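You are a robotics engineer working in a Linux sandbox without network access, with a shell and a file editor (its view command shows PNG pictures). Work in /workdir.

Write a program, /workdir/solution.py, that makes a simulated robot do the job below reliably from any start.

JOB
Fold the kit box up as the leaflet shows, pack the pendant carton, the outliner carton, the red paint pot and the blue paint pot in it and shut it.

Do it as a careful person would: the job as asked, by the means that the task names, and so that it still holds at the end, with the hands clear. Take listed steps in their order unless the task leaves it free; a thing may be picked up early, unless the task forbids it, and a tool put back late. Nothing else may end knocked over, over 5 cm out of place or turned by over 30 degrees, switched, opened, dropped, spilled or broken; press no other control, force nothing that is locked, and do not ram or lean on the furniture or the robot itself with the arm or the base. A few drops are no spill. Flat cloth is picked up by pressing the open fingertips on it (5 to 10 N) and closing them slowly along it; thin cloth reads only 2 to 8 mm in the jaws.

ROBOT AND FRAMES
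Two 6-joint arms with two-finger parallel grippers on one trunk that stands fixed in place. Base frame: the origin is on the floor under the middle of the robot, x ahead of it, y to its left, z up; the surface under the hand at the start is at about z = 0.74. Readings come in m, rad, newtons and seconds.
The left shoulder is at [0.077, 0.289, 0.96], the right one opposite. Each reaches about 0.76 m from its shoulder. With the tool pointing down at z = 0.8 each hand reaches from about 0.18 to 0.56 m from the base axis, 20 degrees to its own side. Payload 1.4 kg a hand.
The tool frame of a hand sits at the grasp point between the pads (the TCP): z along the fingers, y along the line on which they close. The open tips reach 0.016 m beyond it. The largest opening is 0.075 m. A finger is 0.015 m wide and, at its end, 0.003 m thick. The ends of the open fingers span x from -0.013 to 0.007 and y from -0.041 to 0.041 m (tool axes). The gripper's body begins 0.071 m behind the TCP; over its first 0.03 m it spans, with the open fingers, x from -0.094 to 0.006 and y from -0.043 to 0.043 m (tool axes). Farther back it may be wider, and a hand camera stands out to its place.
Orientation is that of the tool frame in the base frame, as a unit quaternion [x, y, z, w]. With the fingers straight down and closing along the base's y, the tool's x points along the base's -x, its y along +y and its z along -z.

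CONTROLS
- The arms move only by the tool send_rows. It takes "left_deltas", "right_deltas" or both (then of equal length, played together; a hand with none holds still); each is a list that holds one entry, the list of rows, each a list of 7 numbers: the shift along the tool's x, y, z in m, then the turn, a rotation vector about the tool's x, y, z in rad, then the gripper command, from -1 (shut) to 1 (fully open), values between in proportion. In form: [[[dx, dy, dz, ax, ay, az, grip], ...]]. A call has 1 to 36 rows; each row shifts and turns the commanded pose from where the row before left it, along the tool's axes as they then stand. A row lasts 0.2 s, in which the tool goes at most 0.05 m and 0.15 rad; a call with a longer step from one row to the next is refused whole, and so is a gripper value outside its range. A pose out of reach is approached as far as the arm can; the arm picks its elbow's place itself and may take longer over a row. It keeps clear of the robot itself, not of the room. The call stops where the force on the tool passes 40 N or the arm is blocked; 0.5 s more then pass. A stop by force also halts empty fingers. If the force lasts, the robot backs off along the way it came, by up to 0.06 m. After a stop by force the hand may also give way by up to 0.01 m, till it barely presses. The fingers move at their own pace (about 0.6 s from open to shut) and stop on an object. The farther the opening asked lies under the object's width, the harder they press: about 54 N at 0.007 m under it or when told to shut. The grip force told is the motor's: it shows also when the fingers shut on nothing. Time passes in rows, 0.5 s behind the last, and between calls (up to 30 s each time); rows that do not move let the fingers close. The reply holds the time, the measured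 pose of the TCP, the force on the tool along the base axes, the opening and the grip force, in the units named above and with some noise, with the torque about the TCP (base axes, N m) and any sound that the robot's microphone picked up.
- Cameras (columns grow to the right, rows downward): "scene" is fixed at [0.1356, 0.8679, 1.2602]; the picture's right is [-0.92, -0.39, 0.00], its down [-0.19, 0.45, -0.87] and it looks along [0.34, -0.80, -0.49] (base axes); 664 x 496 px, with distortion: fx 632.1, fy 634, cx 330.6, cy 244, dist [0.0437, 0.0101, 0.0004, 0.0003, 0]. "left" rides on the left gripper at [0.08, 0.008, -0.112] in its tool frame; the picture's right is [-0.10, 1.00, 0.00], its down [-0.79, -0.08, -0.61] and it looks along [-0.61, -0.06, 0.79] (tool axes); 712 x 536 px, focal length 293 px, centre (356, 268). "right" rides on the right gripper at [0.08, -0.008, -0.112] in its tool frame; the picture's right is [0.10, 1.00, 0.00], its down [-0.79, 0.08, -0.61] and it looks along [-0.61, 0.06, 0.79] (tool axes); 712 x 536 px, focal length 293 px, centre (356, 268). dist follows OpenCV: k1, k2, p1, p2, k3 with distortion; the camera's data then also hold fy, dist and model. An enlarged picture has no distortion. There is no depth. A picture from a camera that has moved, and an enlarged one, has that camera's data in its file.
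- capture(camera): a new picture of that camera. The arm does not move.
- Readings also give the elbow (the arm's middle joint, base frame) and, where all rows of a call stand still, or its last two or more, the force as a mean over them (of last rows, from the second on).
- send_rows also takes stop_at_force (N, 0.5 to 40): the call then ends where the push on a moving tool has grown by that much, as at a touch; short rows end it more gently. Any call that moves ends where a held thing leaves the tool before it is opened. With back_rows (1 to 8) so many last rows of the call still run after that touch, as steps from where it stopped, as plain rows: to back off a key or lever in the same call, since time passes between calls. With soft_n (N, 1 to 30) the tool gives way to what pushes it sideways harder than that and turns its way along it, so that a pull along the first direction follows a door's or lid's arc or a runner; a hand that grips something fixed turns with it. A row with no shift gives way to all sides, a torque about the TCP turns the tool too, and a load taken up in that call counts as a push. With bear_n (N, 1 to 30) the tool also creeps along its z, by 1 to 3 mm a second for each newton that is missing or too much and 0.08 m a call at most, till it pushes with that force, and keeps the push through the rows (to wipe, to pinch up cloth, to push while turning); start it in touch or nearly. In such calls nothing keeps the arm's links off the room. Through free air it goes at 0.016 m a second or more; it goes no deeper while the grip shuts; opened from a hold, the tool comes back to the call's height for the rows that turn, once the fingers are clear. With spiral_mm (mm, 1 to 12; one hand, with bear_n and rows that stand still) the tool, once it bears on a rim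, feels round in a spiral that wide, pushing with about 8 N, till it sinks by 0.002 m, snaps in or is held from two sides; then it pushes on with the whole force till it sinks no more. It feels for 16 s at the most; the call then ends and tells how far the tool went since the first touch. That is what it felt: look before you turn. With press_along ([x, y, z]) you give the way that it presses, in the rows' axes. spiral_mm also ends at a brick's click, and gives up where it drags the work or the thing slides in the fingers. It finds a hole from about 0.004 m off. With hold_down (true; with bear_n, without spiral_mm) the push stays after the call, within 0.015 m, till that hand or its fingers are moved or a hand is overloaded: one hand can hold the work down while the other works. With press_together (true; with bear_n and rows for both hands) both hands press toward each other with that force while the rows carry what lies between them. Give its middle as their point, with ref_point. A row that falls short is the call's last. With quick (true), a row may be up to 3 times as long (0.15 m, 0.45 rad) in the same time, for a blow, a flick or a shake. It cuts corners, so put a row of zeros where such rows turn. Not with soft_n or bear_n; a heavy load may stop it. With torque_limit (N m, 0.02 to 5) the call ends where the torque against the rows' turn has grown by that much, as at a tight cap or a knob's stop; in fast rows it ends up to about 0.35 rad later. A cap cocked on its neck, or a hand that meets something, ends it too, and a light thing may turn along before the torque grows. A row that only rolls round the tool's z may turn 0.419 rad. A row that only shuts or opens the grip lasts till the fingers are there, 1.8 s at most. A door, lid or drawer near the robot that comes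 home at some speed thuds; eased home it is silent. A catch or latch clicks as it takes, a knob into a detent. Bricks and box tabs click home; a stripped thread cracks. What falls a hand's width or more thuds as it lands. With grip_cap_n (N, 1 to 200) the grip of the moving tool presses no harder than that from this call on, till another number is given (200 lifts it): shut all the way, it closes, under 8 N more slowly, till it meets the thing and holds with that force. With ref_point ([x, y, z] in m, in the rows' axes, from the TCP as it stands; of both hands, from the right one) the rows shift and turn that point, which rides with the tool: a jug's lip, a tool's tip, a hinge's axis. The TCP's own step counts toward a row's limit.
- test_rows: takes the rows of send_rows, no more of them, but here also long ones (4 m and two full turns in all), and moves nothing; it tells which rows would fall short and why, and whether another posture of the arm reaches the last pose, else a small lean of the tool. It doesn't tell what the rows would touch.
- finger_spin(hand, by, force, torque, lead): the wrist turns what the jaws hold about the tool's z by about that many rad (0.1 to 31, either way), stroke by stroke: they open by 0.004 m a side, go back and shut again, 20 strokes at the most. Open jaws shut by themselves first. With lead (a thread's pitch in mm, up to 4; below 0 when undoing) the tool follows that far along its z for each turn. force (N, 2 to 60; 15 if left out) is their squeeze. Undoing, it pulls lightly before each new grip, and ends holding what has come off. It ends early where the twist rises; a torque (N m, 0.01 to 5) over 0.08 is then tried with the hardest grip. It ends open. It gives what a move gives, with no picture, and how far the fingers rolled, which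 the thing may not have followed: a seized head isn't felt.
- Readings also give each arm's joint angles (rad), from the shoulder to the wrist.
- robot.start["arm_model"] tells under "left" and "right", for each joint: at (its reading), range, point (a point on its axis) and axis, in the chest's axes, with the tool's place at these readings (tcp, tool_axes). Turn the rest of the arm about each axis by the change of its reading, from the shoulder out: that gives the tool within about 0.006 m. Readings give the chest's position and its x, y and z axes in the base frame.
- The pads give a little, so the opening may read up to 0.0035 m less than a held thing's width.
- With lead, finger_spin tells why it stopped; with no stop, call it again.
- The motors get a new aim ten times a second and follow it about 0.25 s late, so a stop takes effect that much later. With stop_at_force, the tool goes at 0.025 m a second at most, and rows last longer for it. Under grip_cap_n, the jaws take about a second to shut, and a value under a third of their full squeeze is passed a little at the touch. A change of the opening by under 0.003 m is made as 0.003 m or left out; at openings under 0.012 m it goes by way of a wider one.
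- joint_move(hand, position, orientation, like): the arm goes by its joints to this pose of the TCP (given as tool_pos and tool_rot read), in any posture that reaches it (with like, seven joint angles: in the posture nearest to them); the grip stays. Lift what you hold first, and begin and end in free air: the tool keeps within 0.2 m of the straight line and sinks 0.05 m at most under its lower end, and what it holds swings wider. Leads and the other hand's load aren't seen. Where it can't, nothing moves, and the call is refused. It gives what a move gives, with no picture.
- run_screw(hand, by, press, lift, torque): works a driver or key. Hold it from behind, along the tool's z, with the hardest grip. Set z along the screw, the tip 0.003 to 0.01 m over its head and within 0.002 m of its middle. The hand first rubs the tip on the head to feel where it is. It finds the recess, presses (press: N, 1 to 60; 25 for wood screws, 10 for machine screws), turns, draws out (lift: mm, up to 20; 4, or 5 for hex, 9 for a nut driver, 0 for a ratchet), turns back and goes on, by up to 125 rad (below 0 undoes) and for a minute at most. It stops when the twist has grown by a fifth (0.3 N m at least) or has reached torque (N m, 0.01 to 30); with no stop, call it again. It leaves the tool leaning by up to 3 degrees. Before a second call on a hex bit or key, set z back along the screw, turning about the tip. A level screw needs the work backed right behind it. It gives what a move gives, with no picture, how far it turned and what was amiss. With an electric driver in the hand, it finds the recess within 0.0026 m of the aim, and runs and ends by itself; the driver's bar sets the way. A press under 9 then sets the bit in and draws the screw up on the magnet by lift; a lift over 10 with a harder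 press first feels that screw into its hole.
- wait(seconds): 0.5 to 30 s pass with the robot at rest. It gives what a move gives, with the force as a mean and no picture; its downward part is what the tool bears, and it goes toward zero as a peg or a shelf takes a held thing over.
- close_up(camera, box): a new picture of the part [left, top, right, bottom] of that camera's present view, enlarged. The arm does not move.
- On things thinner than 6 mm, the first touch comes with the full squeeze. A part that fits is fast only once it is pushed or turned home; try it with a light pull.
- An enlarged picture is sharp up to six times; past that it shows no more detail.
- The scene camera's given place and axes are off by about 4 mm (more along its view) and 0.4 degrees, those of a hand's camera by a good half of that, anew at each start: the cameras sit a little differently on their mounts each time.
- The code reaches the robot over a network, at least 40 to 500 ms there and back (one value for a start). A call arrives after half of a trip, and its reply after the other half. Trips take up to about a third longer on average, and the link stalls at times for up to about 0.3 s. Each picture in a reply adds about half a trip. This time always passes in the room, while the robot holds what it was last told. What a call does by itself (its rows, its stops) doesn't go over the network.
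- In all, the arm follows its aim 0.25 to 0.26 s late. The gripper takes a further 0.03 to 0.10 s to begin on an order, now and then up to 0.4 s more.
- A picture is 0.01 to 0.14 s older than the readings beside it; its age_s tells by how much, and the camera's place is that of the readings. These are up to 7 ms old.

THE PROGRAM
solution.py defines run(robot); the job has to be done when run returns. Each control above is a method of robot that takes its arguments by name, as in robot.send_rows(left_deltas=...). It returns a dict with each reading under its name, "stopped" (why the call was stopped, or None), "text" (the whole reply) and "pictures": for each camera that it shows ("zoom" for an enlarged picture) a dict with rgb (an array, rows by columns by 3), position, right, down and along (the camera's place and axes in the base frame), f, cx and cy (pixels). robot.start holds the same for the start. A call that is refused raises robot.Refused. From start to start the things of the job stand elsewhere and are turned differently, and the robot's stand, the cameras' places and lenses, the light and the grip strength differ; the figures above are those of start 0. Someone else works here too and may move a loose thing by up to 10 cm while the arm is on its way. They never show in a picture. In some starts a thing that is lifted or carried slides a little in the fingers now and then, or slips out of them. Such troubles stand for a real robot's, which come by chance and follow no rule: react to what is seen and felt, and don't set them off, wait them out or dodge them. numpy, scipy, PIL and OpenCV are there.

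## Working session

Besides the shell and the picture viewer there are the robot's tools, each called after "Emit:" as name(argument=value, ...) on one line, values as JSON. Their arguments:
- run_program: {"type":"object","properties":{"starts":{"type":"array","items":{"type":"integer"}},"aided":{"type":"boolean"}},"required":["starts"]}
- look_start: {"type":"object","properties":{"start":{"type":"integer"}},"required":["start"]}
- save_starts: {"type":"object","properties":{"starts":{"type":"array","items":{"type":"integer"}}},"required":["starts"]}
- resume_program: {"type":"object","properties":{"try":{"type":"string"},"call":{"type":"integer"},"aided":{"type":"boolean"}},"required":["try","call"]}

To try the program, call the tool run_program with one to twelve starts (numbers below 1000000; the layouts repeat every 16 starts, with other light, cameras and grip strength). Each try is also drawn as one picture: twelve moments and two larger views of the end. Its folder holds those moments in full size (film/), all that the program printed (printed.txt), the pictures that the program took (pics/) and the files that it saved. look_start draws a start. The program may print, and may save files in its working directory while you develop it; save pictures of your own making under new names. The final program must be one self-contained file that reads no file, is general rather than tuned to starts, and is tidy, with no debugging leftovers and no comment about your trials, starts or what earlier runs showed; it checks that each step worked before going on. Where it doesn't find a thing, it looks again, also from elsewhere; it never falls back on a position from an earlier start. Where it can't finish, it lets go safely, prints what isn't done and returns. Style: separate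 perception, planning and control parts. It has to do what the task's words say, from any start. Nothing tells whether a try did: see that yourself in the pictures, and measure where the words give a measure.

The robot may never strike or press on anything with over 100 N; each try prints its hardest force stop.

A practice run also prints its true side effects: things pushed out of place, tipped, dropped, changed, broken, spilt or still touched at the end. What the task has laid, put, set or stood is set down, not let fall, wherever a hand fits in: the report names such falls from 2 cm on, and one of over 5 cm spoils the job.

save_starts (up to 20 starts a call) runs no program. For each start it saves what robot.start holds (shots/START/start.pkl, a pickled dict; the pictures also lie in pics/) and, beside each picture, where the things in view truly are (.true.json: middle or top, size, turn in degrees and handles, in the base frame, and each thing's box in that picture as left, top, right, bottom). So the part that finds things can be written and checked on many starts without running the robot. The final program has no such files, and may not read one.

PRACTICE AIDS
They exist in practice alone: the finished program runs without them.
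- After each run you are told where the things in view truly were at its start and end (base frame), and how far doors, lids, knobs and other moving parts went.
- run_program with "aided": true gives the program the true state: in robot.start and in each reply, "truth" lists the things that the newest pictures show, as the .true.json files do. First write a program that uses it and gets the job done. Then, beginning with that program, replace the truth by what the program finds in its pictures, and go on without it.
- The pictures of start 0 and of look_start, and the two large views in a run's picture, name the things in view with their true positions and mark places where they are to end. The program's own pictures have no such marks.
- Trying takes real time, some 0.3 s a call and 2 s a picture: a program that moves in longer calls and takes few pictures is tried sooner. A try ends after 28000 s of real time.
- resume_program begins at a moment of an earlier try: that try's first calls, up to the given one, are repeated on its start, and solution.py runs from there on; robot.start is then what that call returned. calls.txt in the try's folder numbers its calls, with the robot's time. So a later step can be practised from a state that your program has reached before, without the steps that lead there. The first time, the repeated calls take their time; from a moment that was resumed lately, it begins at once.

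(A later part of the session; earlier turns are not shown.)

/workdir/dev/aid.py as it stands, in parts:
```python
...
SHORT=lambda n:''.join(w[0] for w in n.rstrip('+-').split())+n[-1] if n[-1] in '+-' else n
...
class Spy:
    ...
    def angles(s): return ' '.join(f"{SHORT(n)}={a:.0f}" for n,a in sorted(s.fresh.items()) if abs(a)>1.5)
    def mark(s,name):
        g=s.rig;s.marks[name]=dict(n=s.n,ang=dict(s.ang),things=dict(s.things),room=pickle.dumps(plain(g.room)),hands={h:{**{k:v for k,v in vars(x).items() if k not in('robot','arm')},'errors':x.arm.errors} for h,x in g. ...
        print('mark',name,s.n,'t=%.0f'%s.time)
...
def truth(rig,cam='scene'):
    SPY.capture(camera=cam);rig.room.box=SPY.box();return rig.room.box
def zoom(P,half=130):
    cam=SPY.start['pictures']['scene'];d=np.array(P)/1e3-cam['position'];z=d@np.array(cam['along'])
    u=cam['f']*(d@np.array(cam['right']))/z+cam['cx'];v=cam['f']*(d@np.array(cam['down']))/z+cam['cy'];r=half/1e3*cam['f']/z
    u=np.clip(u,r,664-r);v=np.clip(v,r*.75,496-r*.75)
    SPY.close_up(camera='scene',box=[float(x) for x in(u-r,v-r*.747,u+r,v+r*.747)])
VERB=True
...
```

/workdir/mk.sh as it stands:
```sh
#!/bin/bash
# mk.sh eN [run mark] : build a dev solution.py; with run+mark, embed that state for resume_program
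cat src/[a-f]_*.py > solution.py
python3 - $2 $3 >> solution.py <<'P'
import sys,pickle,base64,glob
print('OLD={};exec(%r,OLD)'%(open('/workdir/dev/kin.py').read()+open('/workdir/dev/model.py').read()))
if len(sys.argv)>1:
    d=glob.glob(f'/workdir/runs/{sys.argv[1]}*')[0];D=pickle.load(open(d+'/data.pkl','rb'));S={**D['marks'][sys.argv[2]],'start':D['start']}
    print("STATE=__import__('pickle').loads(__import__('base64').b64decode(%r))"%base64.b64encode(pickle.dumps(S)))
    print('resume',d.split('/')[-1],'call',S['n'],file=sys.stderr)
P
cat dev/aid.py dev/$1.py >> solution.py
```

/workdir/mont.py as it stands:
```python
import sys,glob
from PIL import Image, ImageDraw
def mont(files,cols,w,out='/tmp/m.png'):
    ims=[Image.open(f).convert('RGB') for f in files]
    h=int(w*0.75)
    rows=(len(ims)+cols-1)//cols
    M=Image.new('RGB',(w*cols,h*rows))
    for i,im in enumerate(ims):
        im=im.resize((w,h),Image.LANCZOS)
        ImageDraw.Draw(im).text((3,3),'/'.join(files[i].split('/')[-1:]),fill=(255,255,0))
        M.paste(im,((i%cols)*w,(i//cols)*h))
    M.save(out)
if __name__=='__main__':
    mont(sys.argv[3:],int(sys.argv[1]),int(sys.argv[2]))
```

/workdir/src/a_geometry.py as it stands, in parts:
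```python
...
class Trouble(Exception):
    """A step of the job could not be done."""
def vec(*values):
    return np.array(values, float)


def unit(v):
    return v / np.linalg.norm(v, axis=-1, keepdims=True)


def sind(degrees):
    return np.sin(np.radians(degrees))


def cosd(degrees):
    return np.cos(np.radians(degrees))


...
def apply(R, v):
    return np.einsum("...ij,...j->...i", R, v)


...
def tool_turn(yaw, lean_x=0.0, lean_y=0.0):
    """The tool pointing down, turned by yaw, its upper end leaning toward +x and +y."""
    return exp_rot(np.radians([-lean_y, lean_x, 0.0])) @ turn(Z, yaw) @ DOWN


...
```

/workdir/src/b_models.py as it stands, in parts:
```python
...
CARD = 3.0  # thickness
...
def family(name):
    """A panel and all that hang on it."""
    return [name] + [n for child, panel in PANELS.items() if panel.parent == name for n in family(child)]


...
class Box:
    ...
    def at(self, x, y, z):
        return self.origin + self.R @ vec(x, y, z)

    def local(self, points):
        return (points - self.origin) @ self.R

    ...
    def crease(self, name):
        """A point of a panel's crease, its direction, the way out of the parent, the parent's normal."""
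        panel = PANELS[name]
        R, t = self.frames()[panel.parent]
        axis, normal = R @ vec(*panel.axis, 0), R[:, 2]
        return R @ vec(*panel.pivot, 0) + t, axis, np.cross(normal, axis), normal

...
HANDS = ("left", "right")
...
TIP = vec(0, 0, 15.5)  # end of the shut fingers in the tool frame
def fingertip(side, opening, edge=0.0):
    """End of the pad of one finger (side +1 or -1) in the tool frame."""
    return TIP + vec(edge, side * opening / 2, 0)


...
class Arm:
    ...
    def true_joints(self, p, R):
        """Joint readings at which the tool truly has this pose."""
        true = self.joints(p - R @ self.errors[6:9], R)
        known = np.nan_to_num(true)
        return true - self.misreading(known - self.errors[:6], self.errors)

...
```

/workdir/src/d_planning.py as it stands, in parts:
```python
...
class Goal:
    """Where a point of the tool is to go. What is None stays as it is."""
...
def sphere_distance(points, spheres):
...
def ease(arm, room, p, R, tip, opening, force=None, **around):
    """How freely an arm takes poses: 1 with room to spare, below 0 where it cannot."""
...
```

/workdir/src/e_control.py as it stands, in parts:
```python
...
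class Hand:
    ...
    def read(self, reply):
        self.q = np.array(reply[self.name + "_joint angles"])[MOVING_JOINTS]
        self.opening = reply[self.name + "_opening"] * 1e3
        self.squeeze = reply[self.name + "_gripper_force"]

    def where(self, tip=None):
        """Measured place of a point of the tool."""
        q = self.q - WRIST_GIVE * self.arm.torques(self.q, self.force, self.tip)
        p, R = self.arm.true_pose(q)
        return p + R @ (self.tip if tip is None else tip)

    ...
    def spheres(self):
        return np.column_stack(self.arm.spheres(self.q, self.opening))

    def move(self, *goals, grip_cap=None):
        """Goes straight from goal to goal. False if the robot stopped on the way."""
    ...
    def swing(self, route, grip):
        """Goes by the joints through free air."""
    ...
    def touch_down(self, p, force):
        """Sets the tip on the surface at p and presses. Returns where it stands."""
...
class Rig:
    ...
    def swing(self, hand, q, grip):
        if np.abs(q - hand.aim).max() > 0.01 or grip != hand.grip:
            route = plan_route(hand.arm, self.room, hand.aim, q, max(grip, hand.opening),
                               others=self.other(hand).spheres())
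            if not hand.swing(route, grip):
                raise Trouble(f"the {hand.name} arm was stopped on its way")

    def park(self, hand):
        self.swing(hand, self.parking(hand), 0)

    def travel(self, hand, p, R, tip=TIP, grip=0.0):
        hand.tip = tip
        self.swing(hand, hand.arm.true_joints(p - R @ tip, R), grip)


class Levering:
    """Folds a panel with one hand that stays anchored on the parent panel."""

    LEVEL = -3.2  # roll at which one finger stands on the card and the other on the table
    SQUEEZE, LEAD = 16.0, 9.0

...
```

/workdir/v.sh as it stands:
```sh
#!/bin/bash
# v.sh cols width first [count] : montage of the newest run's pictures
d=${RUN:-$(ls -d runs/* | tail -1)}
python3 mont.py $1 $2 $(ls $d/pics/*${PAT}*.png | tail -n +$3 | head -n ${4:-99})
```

View /workdir/runs/019_start9/film.png

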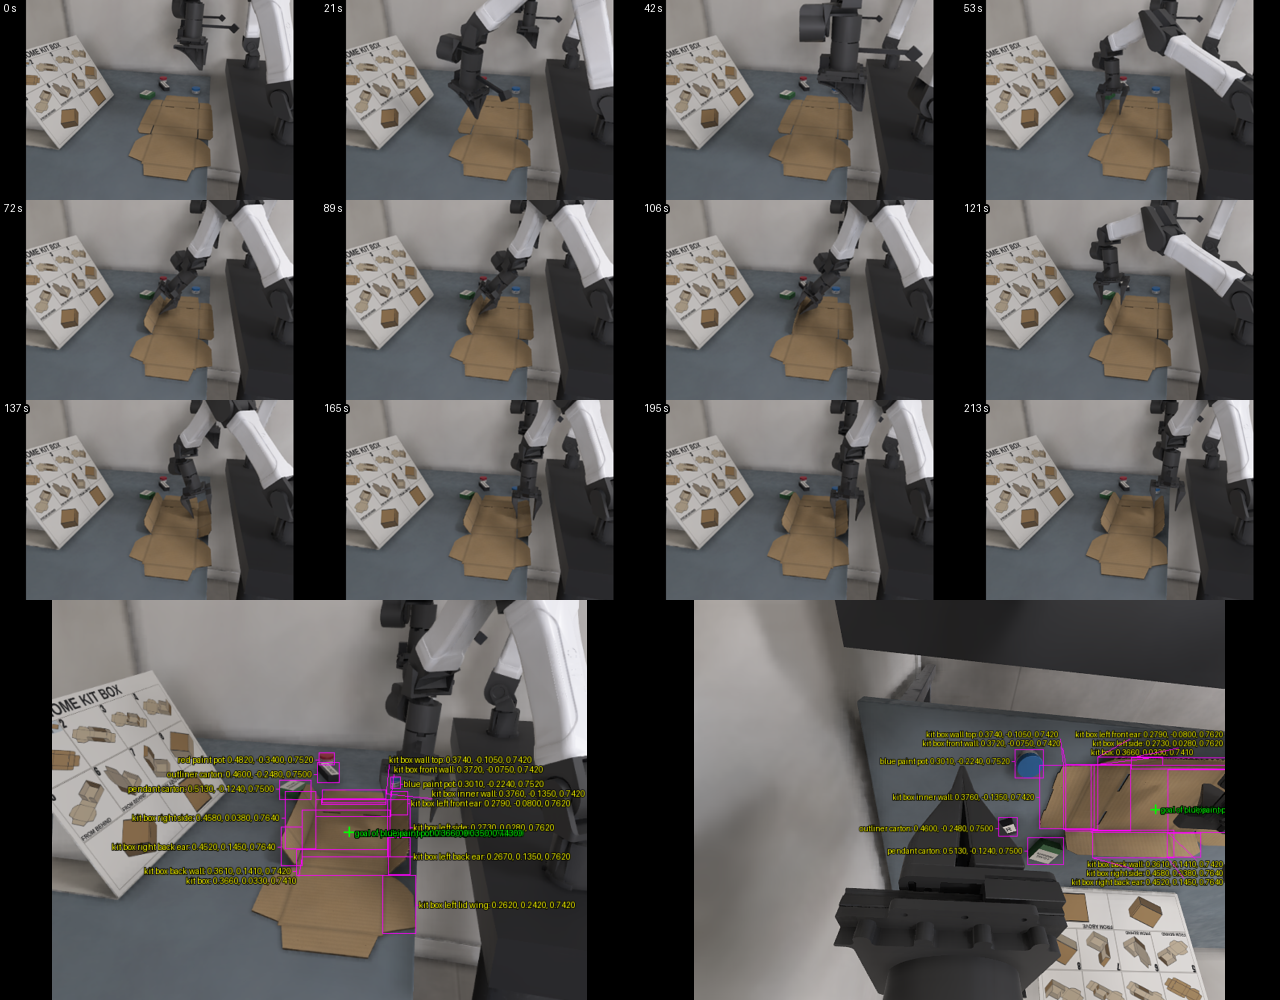

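```bash
cd /workdir
cat dev/e7.py | head -40; python3 - <<'E'
import pickle
D=pickle.load(open('/workdir/runs/019_start9/data.pkl','rb'))
last=None
for s in D['shots']:
    for t in s['truth']:
        if t['name']=='kit box':
            c=(round(t['centre'][0]*1e3),round(t['centre'][1]*1e3),t['yaw'])
            if c!=last: print(s['n'],c,round(s['ang'].get('side-',0)),end=' | ');last=c
E
```

```text
def run(robot):
    b=resumed(robot);B=truebox(b.truth)
    def look(t='',c='right'):
        b.cap(c);print(t,B.inv(b,'right'),B.frc(b,'right'),'L',B.frc(b,'left'),b.angles(),b.truth['kit box']['centre'][:2],b.truth['kit box']['yaw'])
    RL=ori(-90,0,35);RR=Rx(30)@ori(90);y=-55
    b.arm['right'].tip=A(.002,0,.0155)
    b.go(left=[W(F=(0,0,0)),B.w(0,30,60,ori(-30,-10,30)),B.w(0,110,60,RL),B.w(0,110,14,RL)],hold=2)
    b.go(left=[B.w(0,110,6,RL,v=.003),B.w(0,110,6,RL,F=(0,0,-3)),B.w(0,110,6,RL,F=(0,0,-15))])
    c=B.inv(b,'left')
    hold=lambda f:[B.w(c[0],c[1],c[2],RL,F=(f,0,-25))]
    b.go(left=hold(0))
    def pose(t):
        t=np.radians(t)
        if t<np.pi/2: return 76.5+53*np.cos(t)+4,y,1.5+53*np.sin(t)-11
        return 76.5+42*np.cos(t)+4*np.sin(t),y,1.5+42*np.sin(t)-1.5*np.cos(t)
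    ts=np.arange(15,180.);P=np.array([pose(t) for t in ts])
    def meas():
        p=B.inv(b,'right');return ts[np.argmin(np.hypot(P[:,0]-p[0],P[:,2]-p[2]))]
    t0=66
    for t1,wt in((135,0),(135,20),(170,0)):
        x,_,z=pose(t0)
        b.go(right=[B.w(max(x+15,100),y,70,RR),B.w(max(x+15,100),y,z,RR),B.w(x,y,z,RR,v=.006)]);f=0;t=t0
        for k in range(8):
            tn=min(t+14,t1+3);d=A(-np.sin(np.radians(tn)),0,np.cos(np.radians(tn)))
            b.go(right=[B.w(*pose(tn),RR,F=f*d)],left=hold(-.8*f*d[0]),v=.006)
            t=meas();d=A(-np.sin(np.radians(t)),0,np.cos(np.radians(t)));f=np.clip(B.frc(b,'right')@d,0,12)
            if not wt: look('%d k=%d t=%d f=%.1f'%(t1,k,t,f))
            if t>=t1-2: break
        if wt: robot.wait(seconds=wt);look('held')
        b.go(right=[B.w(*pose(t),RR)]+[B.w(*pose(u),RR) for u in np.linspace(t,min(t-30,80),5)],left=hold(0),v=.01)
        b.go(right=[B.w(140,y,45,RR),B.w(140,y,70,RR)]);look('rel')
        t0=b.truth.get('kit box right side',{'now':t1-35})['now']
    b.zoom(B.p(0,0,0),.2)
    b.save()
4 (352, 36, 2.0) 0 | 32 (355, 36, 2.0) 0 | 38 (353, 36, 2.0) 0 | 42 (354, 36, 2.0) 0 | 52 (351, 36, 2.0) 0 | 54 (349, 37, 2.0) 0 | 58 (348, 37, 2.0) 0 | 60 (349, 37, 2.0) 0 | 62 (350, 37, 2.0) 0 | 64 (351, 36, 2.0) 0 | 74 (350, 37, 2.0) 0 | 78 (349, 36, 2.0) 0 | 80 (351, 36, 3.0) 0 | 86 (352, 36, 3.0) 0 | 102 (354, 36, 3.0) 0 | 104 (355, 36, 3.0) 0 | 112 (354, 36, 3.0) 0 | 124 (353, 36, 3.0) 1 | 128 (354, 36, 3.0) 30 | 130 (356, 36, 3.0) 10 | 138 (355, 36, 3.0) 10 | 146 (354, 36, 3.0) 10 | 150 (355, 36, 3.0) 22 | 156 (357, 36, 3.0) 51 | 160 (358, 36, 3.0) 21 | 162 (357, 36, 3.0) 20 | 164 (357, 35, 3.0) 20 | 166 (356, 35, 3.0) 20 | 170 (357, 35, 3.0) 31 | 176 (358, 35, 3.0) 60 | 182 (357, 35, 3.0) 28 | 196 (358, 35, 3.0)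 70 | 200 (363, 34, 3.0) 36 | 202 (362, 34, 3.0) 36 | 206 (361, 34, 3.0) 36 | 216 (366, 33, 3.0) 98 | 
```

```bash
cd /workdir; python3 - <<'E'
import re
s=open('src/d_planning.py').read()
s+='''# --- Folding with two hands: one holds the blank down, the other pushes ------------------

HOLD = 26.0
STANDOFF = 45.0


@dataclass
class Push:
    hand: str
    path: list  # goals; their forces are the expected ones
    holder: Goal
    score: float


def rate_paths(arm, room, paths, **around):
    """For paths of equal length, the ease of the hardest pose of each."""
    score = np.ones(len(paths))
    for goals in zip(*paths):
        alive = np.flatnonzero(score > 0)
        if len(alive):
            p, R, tip = (np.array([getattr(goals[i], key) for i in alive]) for key in ("p", "R", "tip"))
            score[alive] = np.minimum(score[alive], ease(arm, room, p, R, tip, goals[0].grip, **around))
    return score


def swept_spheres(arm, path):
    return np.concatenate([np.column_stack(arm.spheres(arm.true_joints(goal.p - goal.R @ goal.tip, goal.R), goal.grip))
                           for goal in path])


def downward_turns(yaw_step=30, leans=(-35, -18, 0, 18, 35)):
    """Orientations of a tool that points down, and how far each leans."""
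    grid = [(yaw, x, y) for yaw in range(-150, 151, yaw_step) for x in leans for y in leans if np.hypot(x, y) < 40]
    return np.array([tool_turn(*each) for each in grid]), np.array([np.hypot(x, y) for _, x, y in grid])


def lowest_tip(R):
    """The corner of the shut fingers that meets a level surface."""
    return TIP - 6.0 * np.clip(R[..., 2, :1] / 0.05, -1, 1) * X


def plan_push(arms, room, paths, costs, places, ignore):
    """Chooses the pushing hand, one of the paths, and where and how the other hand holds."""
    turns, leans = downward_turns()
    feet, R = np.repeat(places, len(turns), 0), np.tile(turns, (len(places), 1, 1))
    hold_costs = 0.004 * np.tile(leans, len(places)) + 0.02 * np.repeat(np.arange(len(places)), len(turns))
    best = Push("", [], Goal(), -np.inf)
    for hand, other in (HANDS, HANDS[::-1]):
        pushing = rate_paths(arms[hand], room, paths, ignore=ignore)
        if pushing.max() < 0.2:
            continue
        holding = np.minimum(ease(arms[other], room, feet, R, lowest_tip(R), 0, -HOLD * Z),
                             ease(arms[other], room, feet + STANDOFF * Z, R, lowest_tip(R), 0))
        holds = np.argsort(hold_costs - holding)[:min(250, (holding > 0.2).sum())]
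        middles, radii = arms[other].spheres(arms[other].true_joints(feet - apply(R, lowest_tip(R)), R)[holds], 0)
        for i in np.argsort(costs - pushing)[:8] if len(holds) else ():
            gap = (sphere_distance(middles, swept_spheres(arms[hand], paths[i])) - radii).min(-1)
            total = np.minimum(np.minimum(holding[holds], pushing[i]), (gap - 5) / 25) - hold_costs[holds] - costs[i]
            if total.max() > best.score:
                j = holds[total.argmax()]
                best = Push(hand, paths[i], Goal(feet[j], R[j], lowest_tip(R[j])), total.max())
    return best


def plan_ear(arms, room, name):
    """A fingertip sweeps round the ear's crease."""
    box, side, end = room.box, 1 if name[-1] == "+" else -1, 1 if name.startswith("back") else -1
    overhang = 53 * cosd(box.angles["side" + name[-1]])
    radius, height = 36.0, 14.0
    points = [(76.5 + overhang + 22, 78 + 40, 85), (76.5 + overhang + 22, 78 + 40, height), (86, 78 + 40, height)]
    forces = [(0, 0, 0), (0, 0, 0), (-1.5, 0, 0)]
    for angle in (20, 45, 70, 95, 115, 130):
        points.append((80 - (radius + 3) * sind(angle) + 5 * cosd(angle), 78 + radius * cosd(angle) + 5 * sind(angle), height))
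        forces.append((-2.5 * cosd(angle), -2.5 * sind(angle), 0))
    points += [(36, 78, height), (30, 92, 45), (30, 92, 100)]
    forces += [(0, 0, 0)] * 3
    points, forces = (np.array(each) * (side, end, 1) @ box.R.T for each in (points, forces))
    turns, leans = downward_turns(15, (-20, -10, 0, 10, 20))
    leading = (turns[:, :, 0] @ unit(forces[2:-3]).T).min(1)  # the slanted back of the fingers must not lead
    chosen = leading > -0.6
    paths = [[Goal(box.origin + p, R, TIP, 0.0, force) for p, force in zip(points, forces)] for R in turns[chosen]]
    places = [box.at(x, end * y, CARD) for y in (-40, -70, -108) for x in (0, -side * 35, side * 35)]
    return plan_push(arms, room, paths, 0.006 * leans[chosen] - 0.4 * np.minimum(leading[chosen], 0),
                     np.array(places), [name])


def across_turn(box, side, lean_x, lean_y):
    """The tool pointing down with its finger on the given side toward the box's +y."""
    return box.R @ tool_turn(90 - 90 * side, lean_x, lean_y)


def plan_front(arms, room):
    """One finger raises the front wall and rolls the inner wall over; the other then backs the wall."""
    box = room.box
    # way into the box from the front crease, height, lean, opening, force (inward, upward)
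    way = [(-130, 50, -30, 0, 0, 0), (-130, 5, -30, 0, 0, 0), (-98, 5, -30, 0, 1.5, 0), (-84, 22, -30, 0, 2, 2),
           (-69, 45, -28, 0, 2, 2), (-49, 64, -22, 0, 2.5, 1.5), (-25, 77, -12, 20, 3, 1), (0, 82, -4, 45, 3.5, 0),
           (18, 79, 0, 45, 4.5, -2), (31, 69, 0, 45, 3.5, -4.5), (37, 56, 0, 45, 1, -6), (37, 42, 0, 45, -1, -6),
           (36, 27, 0, 45, -3, -4), (35, 10, 0, 45, -2, -2)]
    variants = list(itertools.product((1, -1), (-20, -10, 0, 10, 20)))
    paths = [[Goal(box.at(0, u - 81.5, z), across_turn(box, side, lean, roll), fingertip(side, opening), opening,
                   box.R @ vec(0, inward, upward)) for u, z, roll, opening, inward, upward in way]
             for side, lean in variants]
    places = [box.at(x, y, CARD) for y in (65, 108, 160) for x in (0, -35, 35)]
    return plan_push(arms, room, paths, np.array([0.006 * abs(lean) for _, lean in variants]), np.array(places),
                     family("front") + ["front ear+", "front ear-"])


'''
open('src/d_planning.py','w').write(s)
s=open('src/e_control.py').read()
s=s.replace('''        hand.tip = tip
        self.swing(hand, hand.arm.true_joints(p - R @ tip, R), grip)
''','''        hand.tip = tip
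        self.swing(hand, hand.arm.true_joints(p - R @ tip, R), grip)

    def make_way(self, hand, path):
        """Parks the other hand unless it is well clear of a path."""
        other = self.other(hand).spheres()
        if (sphere_distance(other[:, :3], swept_spheres(hand.arm, path)) - other[:, 3]).min() < 40:
            self.park(self.other(hand))
''')
s+='''class Pushing:
    """One hand holds the blank down while the other follows a path against the card's spring."""

    MOST = 11.0

    def __init__(self, rig, plan):
        self.rig, self.plan = rig, plan
        self.hand = rig.hands[plan.hand]
        self.holder = rig.other(self.hand)
        self.foot, self.extra = None, np.zeros(3)

    def begin(self):
        hold, first = self.plan.holder, self.plan.path[0]
        over = replace(hold, p=hold.p + STANDOFF * Z, grip=0.0)
        self.rig.make_way(self.holder, [over, replace(over, p=hold.p)])
        self.rig.travel(self.holder, over.p, over.R, over.tip)
        self.holder.touch_down(hold.p, HOLD)
        self.foot = self.holder.where()
        self.rig.travel(self.hand, first.p, first.R, first.tip, first.grip)

    def slid(self):
        """How far the blank has moved, taking the holding finger along."""
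        return (self.holder.where() - self.foot) * (1, 1, 0)

    def follow(self, goals):
        for goal in goals:
            pressing = goal.force.any()
            force = (goal.force + self.extra) * pressing
            force *= self.MOST / max(np.linalg.norm(force), self.MOST)
            moved = self.hand.move(replace(goal, p=goal.p + self.slid(), force=force, speed=8 if pressing else 15))
            if not moved:
                raise Trouble(f"the {self.hand.name} hand was stopped")
            self.extra = (force + 0.7 * (self.hand.pushing() - force) - goal.force) * pressing
            watch_push(self, goal)

    def end(self):
        foot = self.holder.where()
        self.holder.move(Goal(foot + 3 * Z), Goal(foot + 85 * Z, speed=15))


'''
open('src/e_control.py','w').write(s)
s=open('dev/aid.py').read()
s+='''
def show(plan,B):
    f=lambda R:'x%s z%s'%(np.round(B.R.T@R[:,0],1),np.round(B.R.T@R[:,2],1))
    print('plan',plan.hand,'%.2f'%plan.score,f(plan.path[-1].R),'hold',B.local(plan.holder.p),f(plan.holder.R))
def watch_push(pu,goal):
    if not VERB: return
    h=pu.hand;B=pu.rig.room.box;zoom(h.where()-10*Z,110)
    print(' ',B.local(goal.p).round().astype(int),'e',(B.local(h.where())-B.local(goal.p)).round().astype(int),'F',(h.pushing()@B.R).round().astype(int),'sl',(pu.slid()@B.R)[:2].round().astype(int),B.local(SPY.box().origin)[:2].round().astype(int),' '.join(f"{SHORT(n)}={SPY.fresh[n]:.0f}" for n in WATCH if n in SPY.fresh))
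'''
open('dev/aid.py','w').write(s)
E
cat > dev/e10.py <<'E'
def main(rig):
    global WATCH
    for name in('back ear+','back ear-','front ear+','front ear-'):
        WATCH=[name,'side'+name[-1]];B=truth(rig)
        plan=plan_ear(rig.arms,rig.room,name);show(plan,B)
        pu=Pushing(rig,plan);pu.begin();pu.follow(plan.path[1:]);pu.end()
        truth(rig);print(SPY.angles())
        SPY.mark(name)
E
./mk.sh e10 019 side- && time python3 dry.py 9
```

```text
plan left 0.88 x[-0.5 -0.8  0. ] z[ 0.  0. -1.] hold [   0. -108.    3.] x[-0.8  0.5  0. ] z[ 0.  0. -1.]

mark back ear+ 243 t=0
plan left 0.76 x[-0.3 -0.9  0.3] z[-0.  -0.3 -0.9] hold [ -0. -40.   3.] x[-0.9 -0.5  0. ] z[ 0.  0. -1.]

mark back ear- 266 t=0
plan right 0.88 x[-0.5  0.9  0. ] z[ 0.  0. -1.] hold [ -0. 108.   3.] x[-1.   0.1  0. ] z[ 0.  0. -1.]

mark front ear+ 288 t=0
plan right 0.79 x[-0.2  0.9  0.4] z[-0.2  0.3 -0.9] hold [ 0. 40.  3.] x[-0.8  0.5  0. ] z[ 0.  0. -1.]

mark front ear- 311 t=0
dry ok 82 calls 543 rows 6 sresume 019_start9 call 221

real	0m5.782s
user	0m9.919s
sys	0m0.905s
```

Emit:
resume_program(try="019_start9", call=221, aided=true)

```text
start 9: the program ran to its end; ended at 381 s after 131 calls; force stops 0; side effects: none; picture: runs/020_start9/film.png
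truly, at the start (base frame, m): kit box middle [0.352, 0.036, 0.741], turned 2.0 degrees; pendant carton middle [0.513, -0.124, 0.75], turned -108.0 degrees; kit box inside top [0.352, 0.038, 0.743], turned 2.0 degrees; outliner carton middle [0.46, -0.248, 0.75], turned 120.0 degrees; red paint pot middle [0.482, -0.34, 0.752], turned 46.0 degrees; blue paint pot middle [0.301, -0.224, 0.752], turned -71.0 degrees; kit box left side middle [0.249, 0.033, 0.741], turned to -0.0 degrees (shut 90.0, open 0.0); kit box left front ear middle [0.252, -0.075, 0.741], turned to -0.0 degrees (shut 90.0, open 0.0); kit box front wall middle [0.355, -0.072, 0.741], turned to -0.0 degrees (shut 90.0, open 0.0); kit box left back ear middle [0.246, 0.14, 0.741], turned to 0.0 degrees (shut 90.0, open 0.0); kit box back wall middle [0.348, 0.144, 0.741], turned to -0.0 degrees (shut 90.0, open 0.0); kit box wall top middle [0.356, -0.102, 0.741], turned to -0.0 degrees (shut 90.0, open 0.0); kit box inner wall middle [0.357, -0.132, 0.741], turned to -0.0 degrees (shut 90.0, open 0.0); kit box right side middle [0.455, 0.039, 0.741], turned to -0.0 degrees (shut 90.0, open 0.0); kit box right front ear middle [0.458, -0.068, 0.741], turned to -0.0 degrees (shut 90.0, open 0.0); kit box right back ear middle [0.451, 0.147, 0.741], turned to 0.0 degrees (shut 90.0, open 0.0)
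truly, at the end (base frame, m): kit box middle [0.387, 0.052, 0.741], turned 14.0 degrees; pendant carton middle [0.529, -0.128, 0.75], turned -106.0 degrees; kit box inside top [0.386, 0.053, 0.743], turned 14.0 degrees; outliner carton middle [0.46, -0.248, 0.75], turned 120.0 degrees; red paint pot middle [0.482, -0.34, 0.752], turned 46.0 degrees; blue paint pot middle [0.301, -0.224, 0.752], turned -71.0 degrees; kit box left front ear middle [0.326, -0.075, 0.765], turned to 8.1 degrees (shut 90.0, open 0.0); kit box left back ear middle [0.294, 0.121, 0.779], turned to 66.9 degrees (shut 90.0, open 0.0); kit box right back ear middle [0.433, 0.157, 0.779], turned to 64.7 degrees (shut 90.0, open 0.0); kit box back wall middle [0.36, 0.156, 0.742], turned to 0.0 degrees (shut 90.0, open 0.0); kit box left side middle [0.296, 0.028, 0.762], turned to 50.6 degrees (shut 90.0, open 0.0); kit box front wall middle [0.414, -0.053, 0.742], turned to 0.4 degrees (shut 90.0, open 0.0); kit box right side middle [0.476, 0.074, 0.763], turned to 53.3 degrees (shut 90.0, open 0.0); kit box wall top middle [0.421, -0.082, 0.742], turned to 0.4 degrees (shut 90.0, open 0.0); kit box inner wall middle [0.428, -0.111, 0.742], turned to 0.0 degrees (shut 90.0, open 0.0); kit box right front ear middle [0.478, -0.019, 0.779], turned to 64.6 degrees (shut 90.0, open 0.0)
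truly, parts that move: kit box left side turns from 90 (shut) to 0 (open) degrees: -0 at the start, -0 to 98.5 on the way, 50.6 at the end; kit box left front ear turns from 90 (shut) to 0 (open) degrees: -0 at the start, -1.9 to 25.7 on the way, 8.1 at the end; kit box front wall turns from 90 (shut) to 0 (open) degrees: -0 at the start, -0.1 to 1 on the way, 0.4 at the end; kit box left back ear turns from 90 (shut) to 0 (open) degrees: 0 at the start, 0 to 132.4 on the way, 66.9 at the end; kit box back wall turns from 90 (shut) to 0 (open) degrees: -0 at the start, -1 to 0.4 on the way, 0 at the end; kit box wall top turns from 90 (shut) to 0 (open) degrees: -0 at the start, -0.1 to 0.5 on the way, 0.4 at the end; kit box inner wall turns from 90 (shut) to 0 (open) degrees: -0 at the start, -0 to -0 on the way, 0 at the end; kit box right side turns from 90 (shut) to 0 (open) degrees: -0 at the start, -0 to 112.7 on the way, 53.3 at the end
-=63 s-=62
  [-45  95  14] e [-4  2 -3] F [-1 -2 -1] sl [0 0] [1 0] be-=72 s-=54
  [-41  80  14] e [-9  2 -4] F [-1  0  1] sl [0 0] [1 0] be-=96 s-=49
  [-43  67  14] e [-10   4  -5] F [-1 -1  1] sl [0 0] [1 0] be-=117 s-=42
  [-47  59  14] e [-10   6  -6] F [-2 -1  1] sl [0 0] [1 0] be-=132 s-=37
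  [-36  78  14] e [ 1  1 -2] F [0 1 1] sl [0 0] [1 0] be-=89 s-=39
  [-30  92  45] e [ 2  0 -3] F [-1  1  1] sl [0 0] [1 0] be-=67 s-=39
  [-30  92 100] e [ 2  0 -3] F [-1  1  1] sl [0 0] [1 0] be-=67 s-=39
be+=65 be-=67 s+=50 s-=39
mark back ear- 284 t=0
plan right 0.88 x[-0.5  0.9  0. ] z[ 0.  0. -1.] hold [ -0. 108.   3.] x[-0.9 -0.5  0. ] z[ 0.  0. -1.]
  [ 133 -118   14] e [ 1 -1  1] F [0 0 0] sl [0 0] [0 0] fe+=-0 s+=50
  [  86 -118   14] e [-7 -7 -8] F [-1  1  1] sl [0 0] [-1  0] fe+=29 s+=75
  [  71 -114   14] e [-12  -2  -7] F [-1  1  2] sl [0 0] [-1  0] fe+=50 s+=74
  [  56 -107   14] e [ 2  2 -3] F [-1  1  2] sl [0 0] [-1  0] fe+=64 s+=68
  [ 45 -95  14] e [ 9  5 -1] F [-1  1  2] sl [0 0] [-1  0] fe+=87 s+=68
  [ 41 -80  14] e [10  6  2] F [-1  1  1] sl [0 0] [-1  0] fe+=107 s+=62
  [ 43 -67  14] e [10  1  5] F [-1  1 -1] sl [0 0] [-1  0] fe+=117 s+=55
  [ 47 -59  14] e [ 6 -2  2] F [-1  1 -1] sl [0 0] [-1  0] fe+=126 s+=55
  [ 36 -78  14] e [-1 -4 -7] F [0 0 1] sl [0 0] [-1  0] fe+=100 s+=55
  [ 30 -92  45] e [ 0 -3 -7] F [0 0 1] sl [0 0] [-1  0] fe+=66 s+=53
  [ 30 -92 100] e [ 1 -4 -6] F [-1  0  0] sl [0 0] [-1  0] fe+=66
be+=65 be-=67 fe+=66 s+=53
mark front ear+ 318 t=0
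plan right 0.79 x[-0.2  0.9  0.4] z[-0.2  0.3 -0.9] hold [ 0. 40.  3.] x[-0.8  0.5  0. ] z[ 0.  0. -1.]
  [-140 -118   14] e [-2 -1 -4] F [ 0 -2  2] sl [0 0] [0 0] fe-=0 s-=39
  [ -86 -118   14] e [-26   1   6] F [ 5  1 -6] sl [0 0] [1 0] fe-=2 s-=52
  [ -71 -114   14] e [-42  -4   6] F [  9   4 -11] sl [0 0] [1 1] fe-=1 s-=51
  [ -56 -107   14] e [-28 -12 -12] F [ 8  4 -7] sl [0 0] [22 17] fe-=0 s-=26
  [-45 -95  14] e [-39 -23 -11] F [  9   8 -11] sl [0 0] [23 18] fe-=-0 s-=26
  [-41 -80  14] e [-44 -37 -12] F [  7  13 -15] sl [0 0] [23 19] fe-=-1 s-=26
  [-43 -67  14] e [-42 -48 -12] F [  4  18 -20] sl [0 0] [24 20] fe-=-1 s-=26
  [-47 -59  14] e [-38 -56 -12] F [  1  20 -22] sl [0 0] [24 20] fe-=-2 s-=26
  [-36 -78  14] e [-46 -36 -12] F [ 4  8 -4] sl [0 0] [24 20] fe-=-2 s-=26
  [-30 -92  45] e [-8 -9 -8] F [1 3 0] sl [0 0] [24 20] fe-=26 s-=69
  [-30 -92 100] e [ 3 -2 -4] F [-1  1  0] sl [0 0] [24 20] fe-=8 s-=51
be+=65 be-=67 fe+=65 fe-=8 s+=53 s-=51
mark front ear- 352 t=0
```

```bash
cd /workdir; head -19 runs/020_start9/printed.txt; ls runs/020_start9/pics | tail -30 | tr '\n' ' '; PAT=zoom ./v.sh 4 330 30 12
```

```text
plan left 0.88 x[-0.5 -0.8  0. ] z[ 0.  0. -1.] hold [   0. -108.    3.] x[-0.8  0.5  0. ] z[ 0.  0. -1.]
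  [128 118  14] e [ 0 -3  2] F [0 1 0] sl [0 0] [0 0] be+=0 s+=56
  [ 86 118  14] e [-6  2 -6] F [-1  0  0] sl [0 0] [0 0] be+=29 s+=81
  [ 71 114  14] e [-15   1  -7] F [-1  0  2] sl [0 0] [0 0] be+=54 s+=78
  [ 56 107  14] e [ 0 -1 -3] F [-1  0  1] sl [0 0] [0 0] be+=68 s+=74
  [45 95 14] e [ 6 -4 -2] F [-1  0  1] sl [0 0] [0 0] be+=91 s+=74
  [41 80 14] e [ 6 -6  1] F [0 0 1] sl [0 0] [0 0] be+=110 s+=64
  [43 67 14] e [8 2 4] F [ 0  0 -2] sl [0 0] [0 0] be+=116 s+=56
  [47 59 14] e [5 4 0] F [ 0  0 -1] sl [0 0] [0 0] be+=124 s+=56
  [36 78 14] e [-4  3 -5] F [0 0 1] sl [0 0] [0 0] be+=100 s+=54
  [30 92 45] e [-1  0 -4] F [0 1 2] sl [0 0] [0 0] be+=65 s+=50
  [ 30  92 100] e [ 1  0 -5] F [0 0 1] sl [0 0] [0 0] be+=65 s+=50
be+=65 s+=50 s-=50
mark back ear+ 252 t=0
plan left 0.76 x[-0.3 -0.9  0.3] z[-0.  -0.3 -0.9] hold [ -0. -40.   3.] x[-0.9 -0.5  0. ] z[ 0.  0. -1.]
  [-132  118   14] e [-3  3 -5] F [-1  2  3] sl [0 0] [0 0] be-=0 s-=50
  [-86 118  14] e [-5 -2  1] F [ 2 -2 -5] sl [0 0] [0 0] be-=17 s-=69
  [-71 114  14] e [11 -3  0] F [ 1 -1 -2] sl [0 0] [0 0] be-=51 s-=71
  [-56 107  14] e [ 8 -2 -2] F [ 0 -1 -2] sl [0 0] [1 0] be-=63 s-=62
353_zoom.json 353_zoom.png 355_scene.json 355_scene.png 356_scene.json 356_scene.png 368_zoom.json 368_zoom.png 370_zoom.json 370_zoom.png 372_zoom.json 372_zoom.png 374_zoom.json 374_zoom.png 376_zoom.json 376_zoom.png 378_zoom.json 378_zoom.png 380_zoom.json 380_zoom.png 382_zoom.json 382_zoom.png 384_zoom.json 384_zoom.png 386_zoom.json 386_zoom.png 388_zoom.json 388_zoom.png 391_scene.json 391_scene.png 
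```

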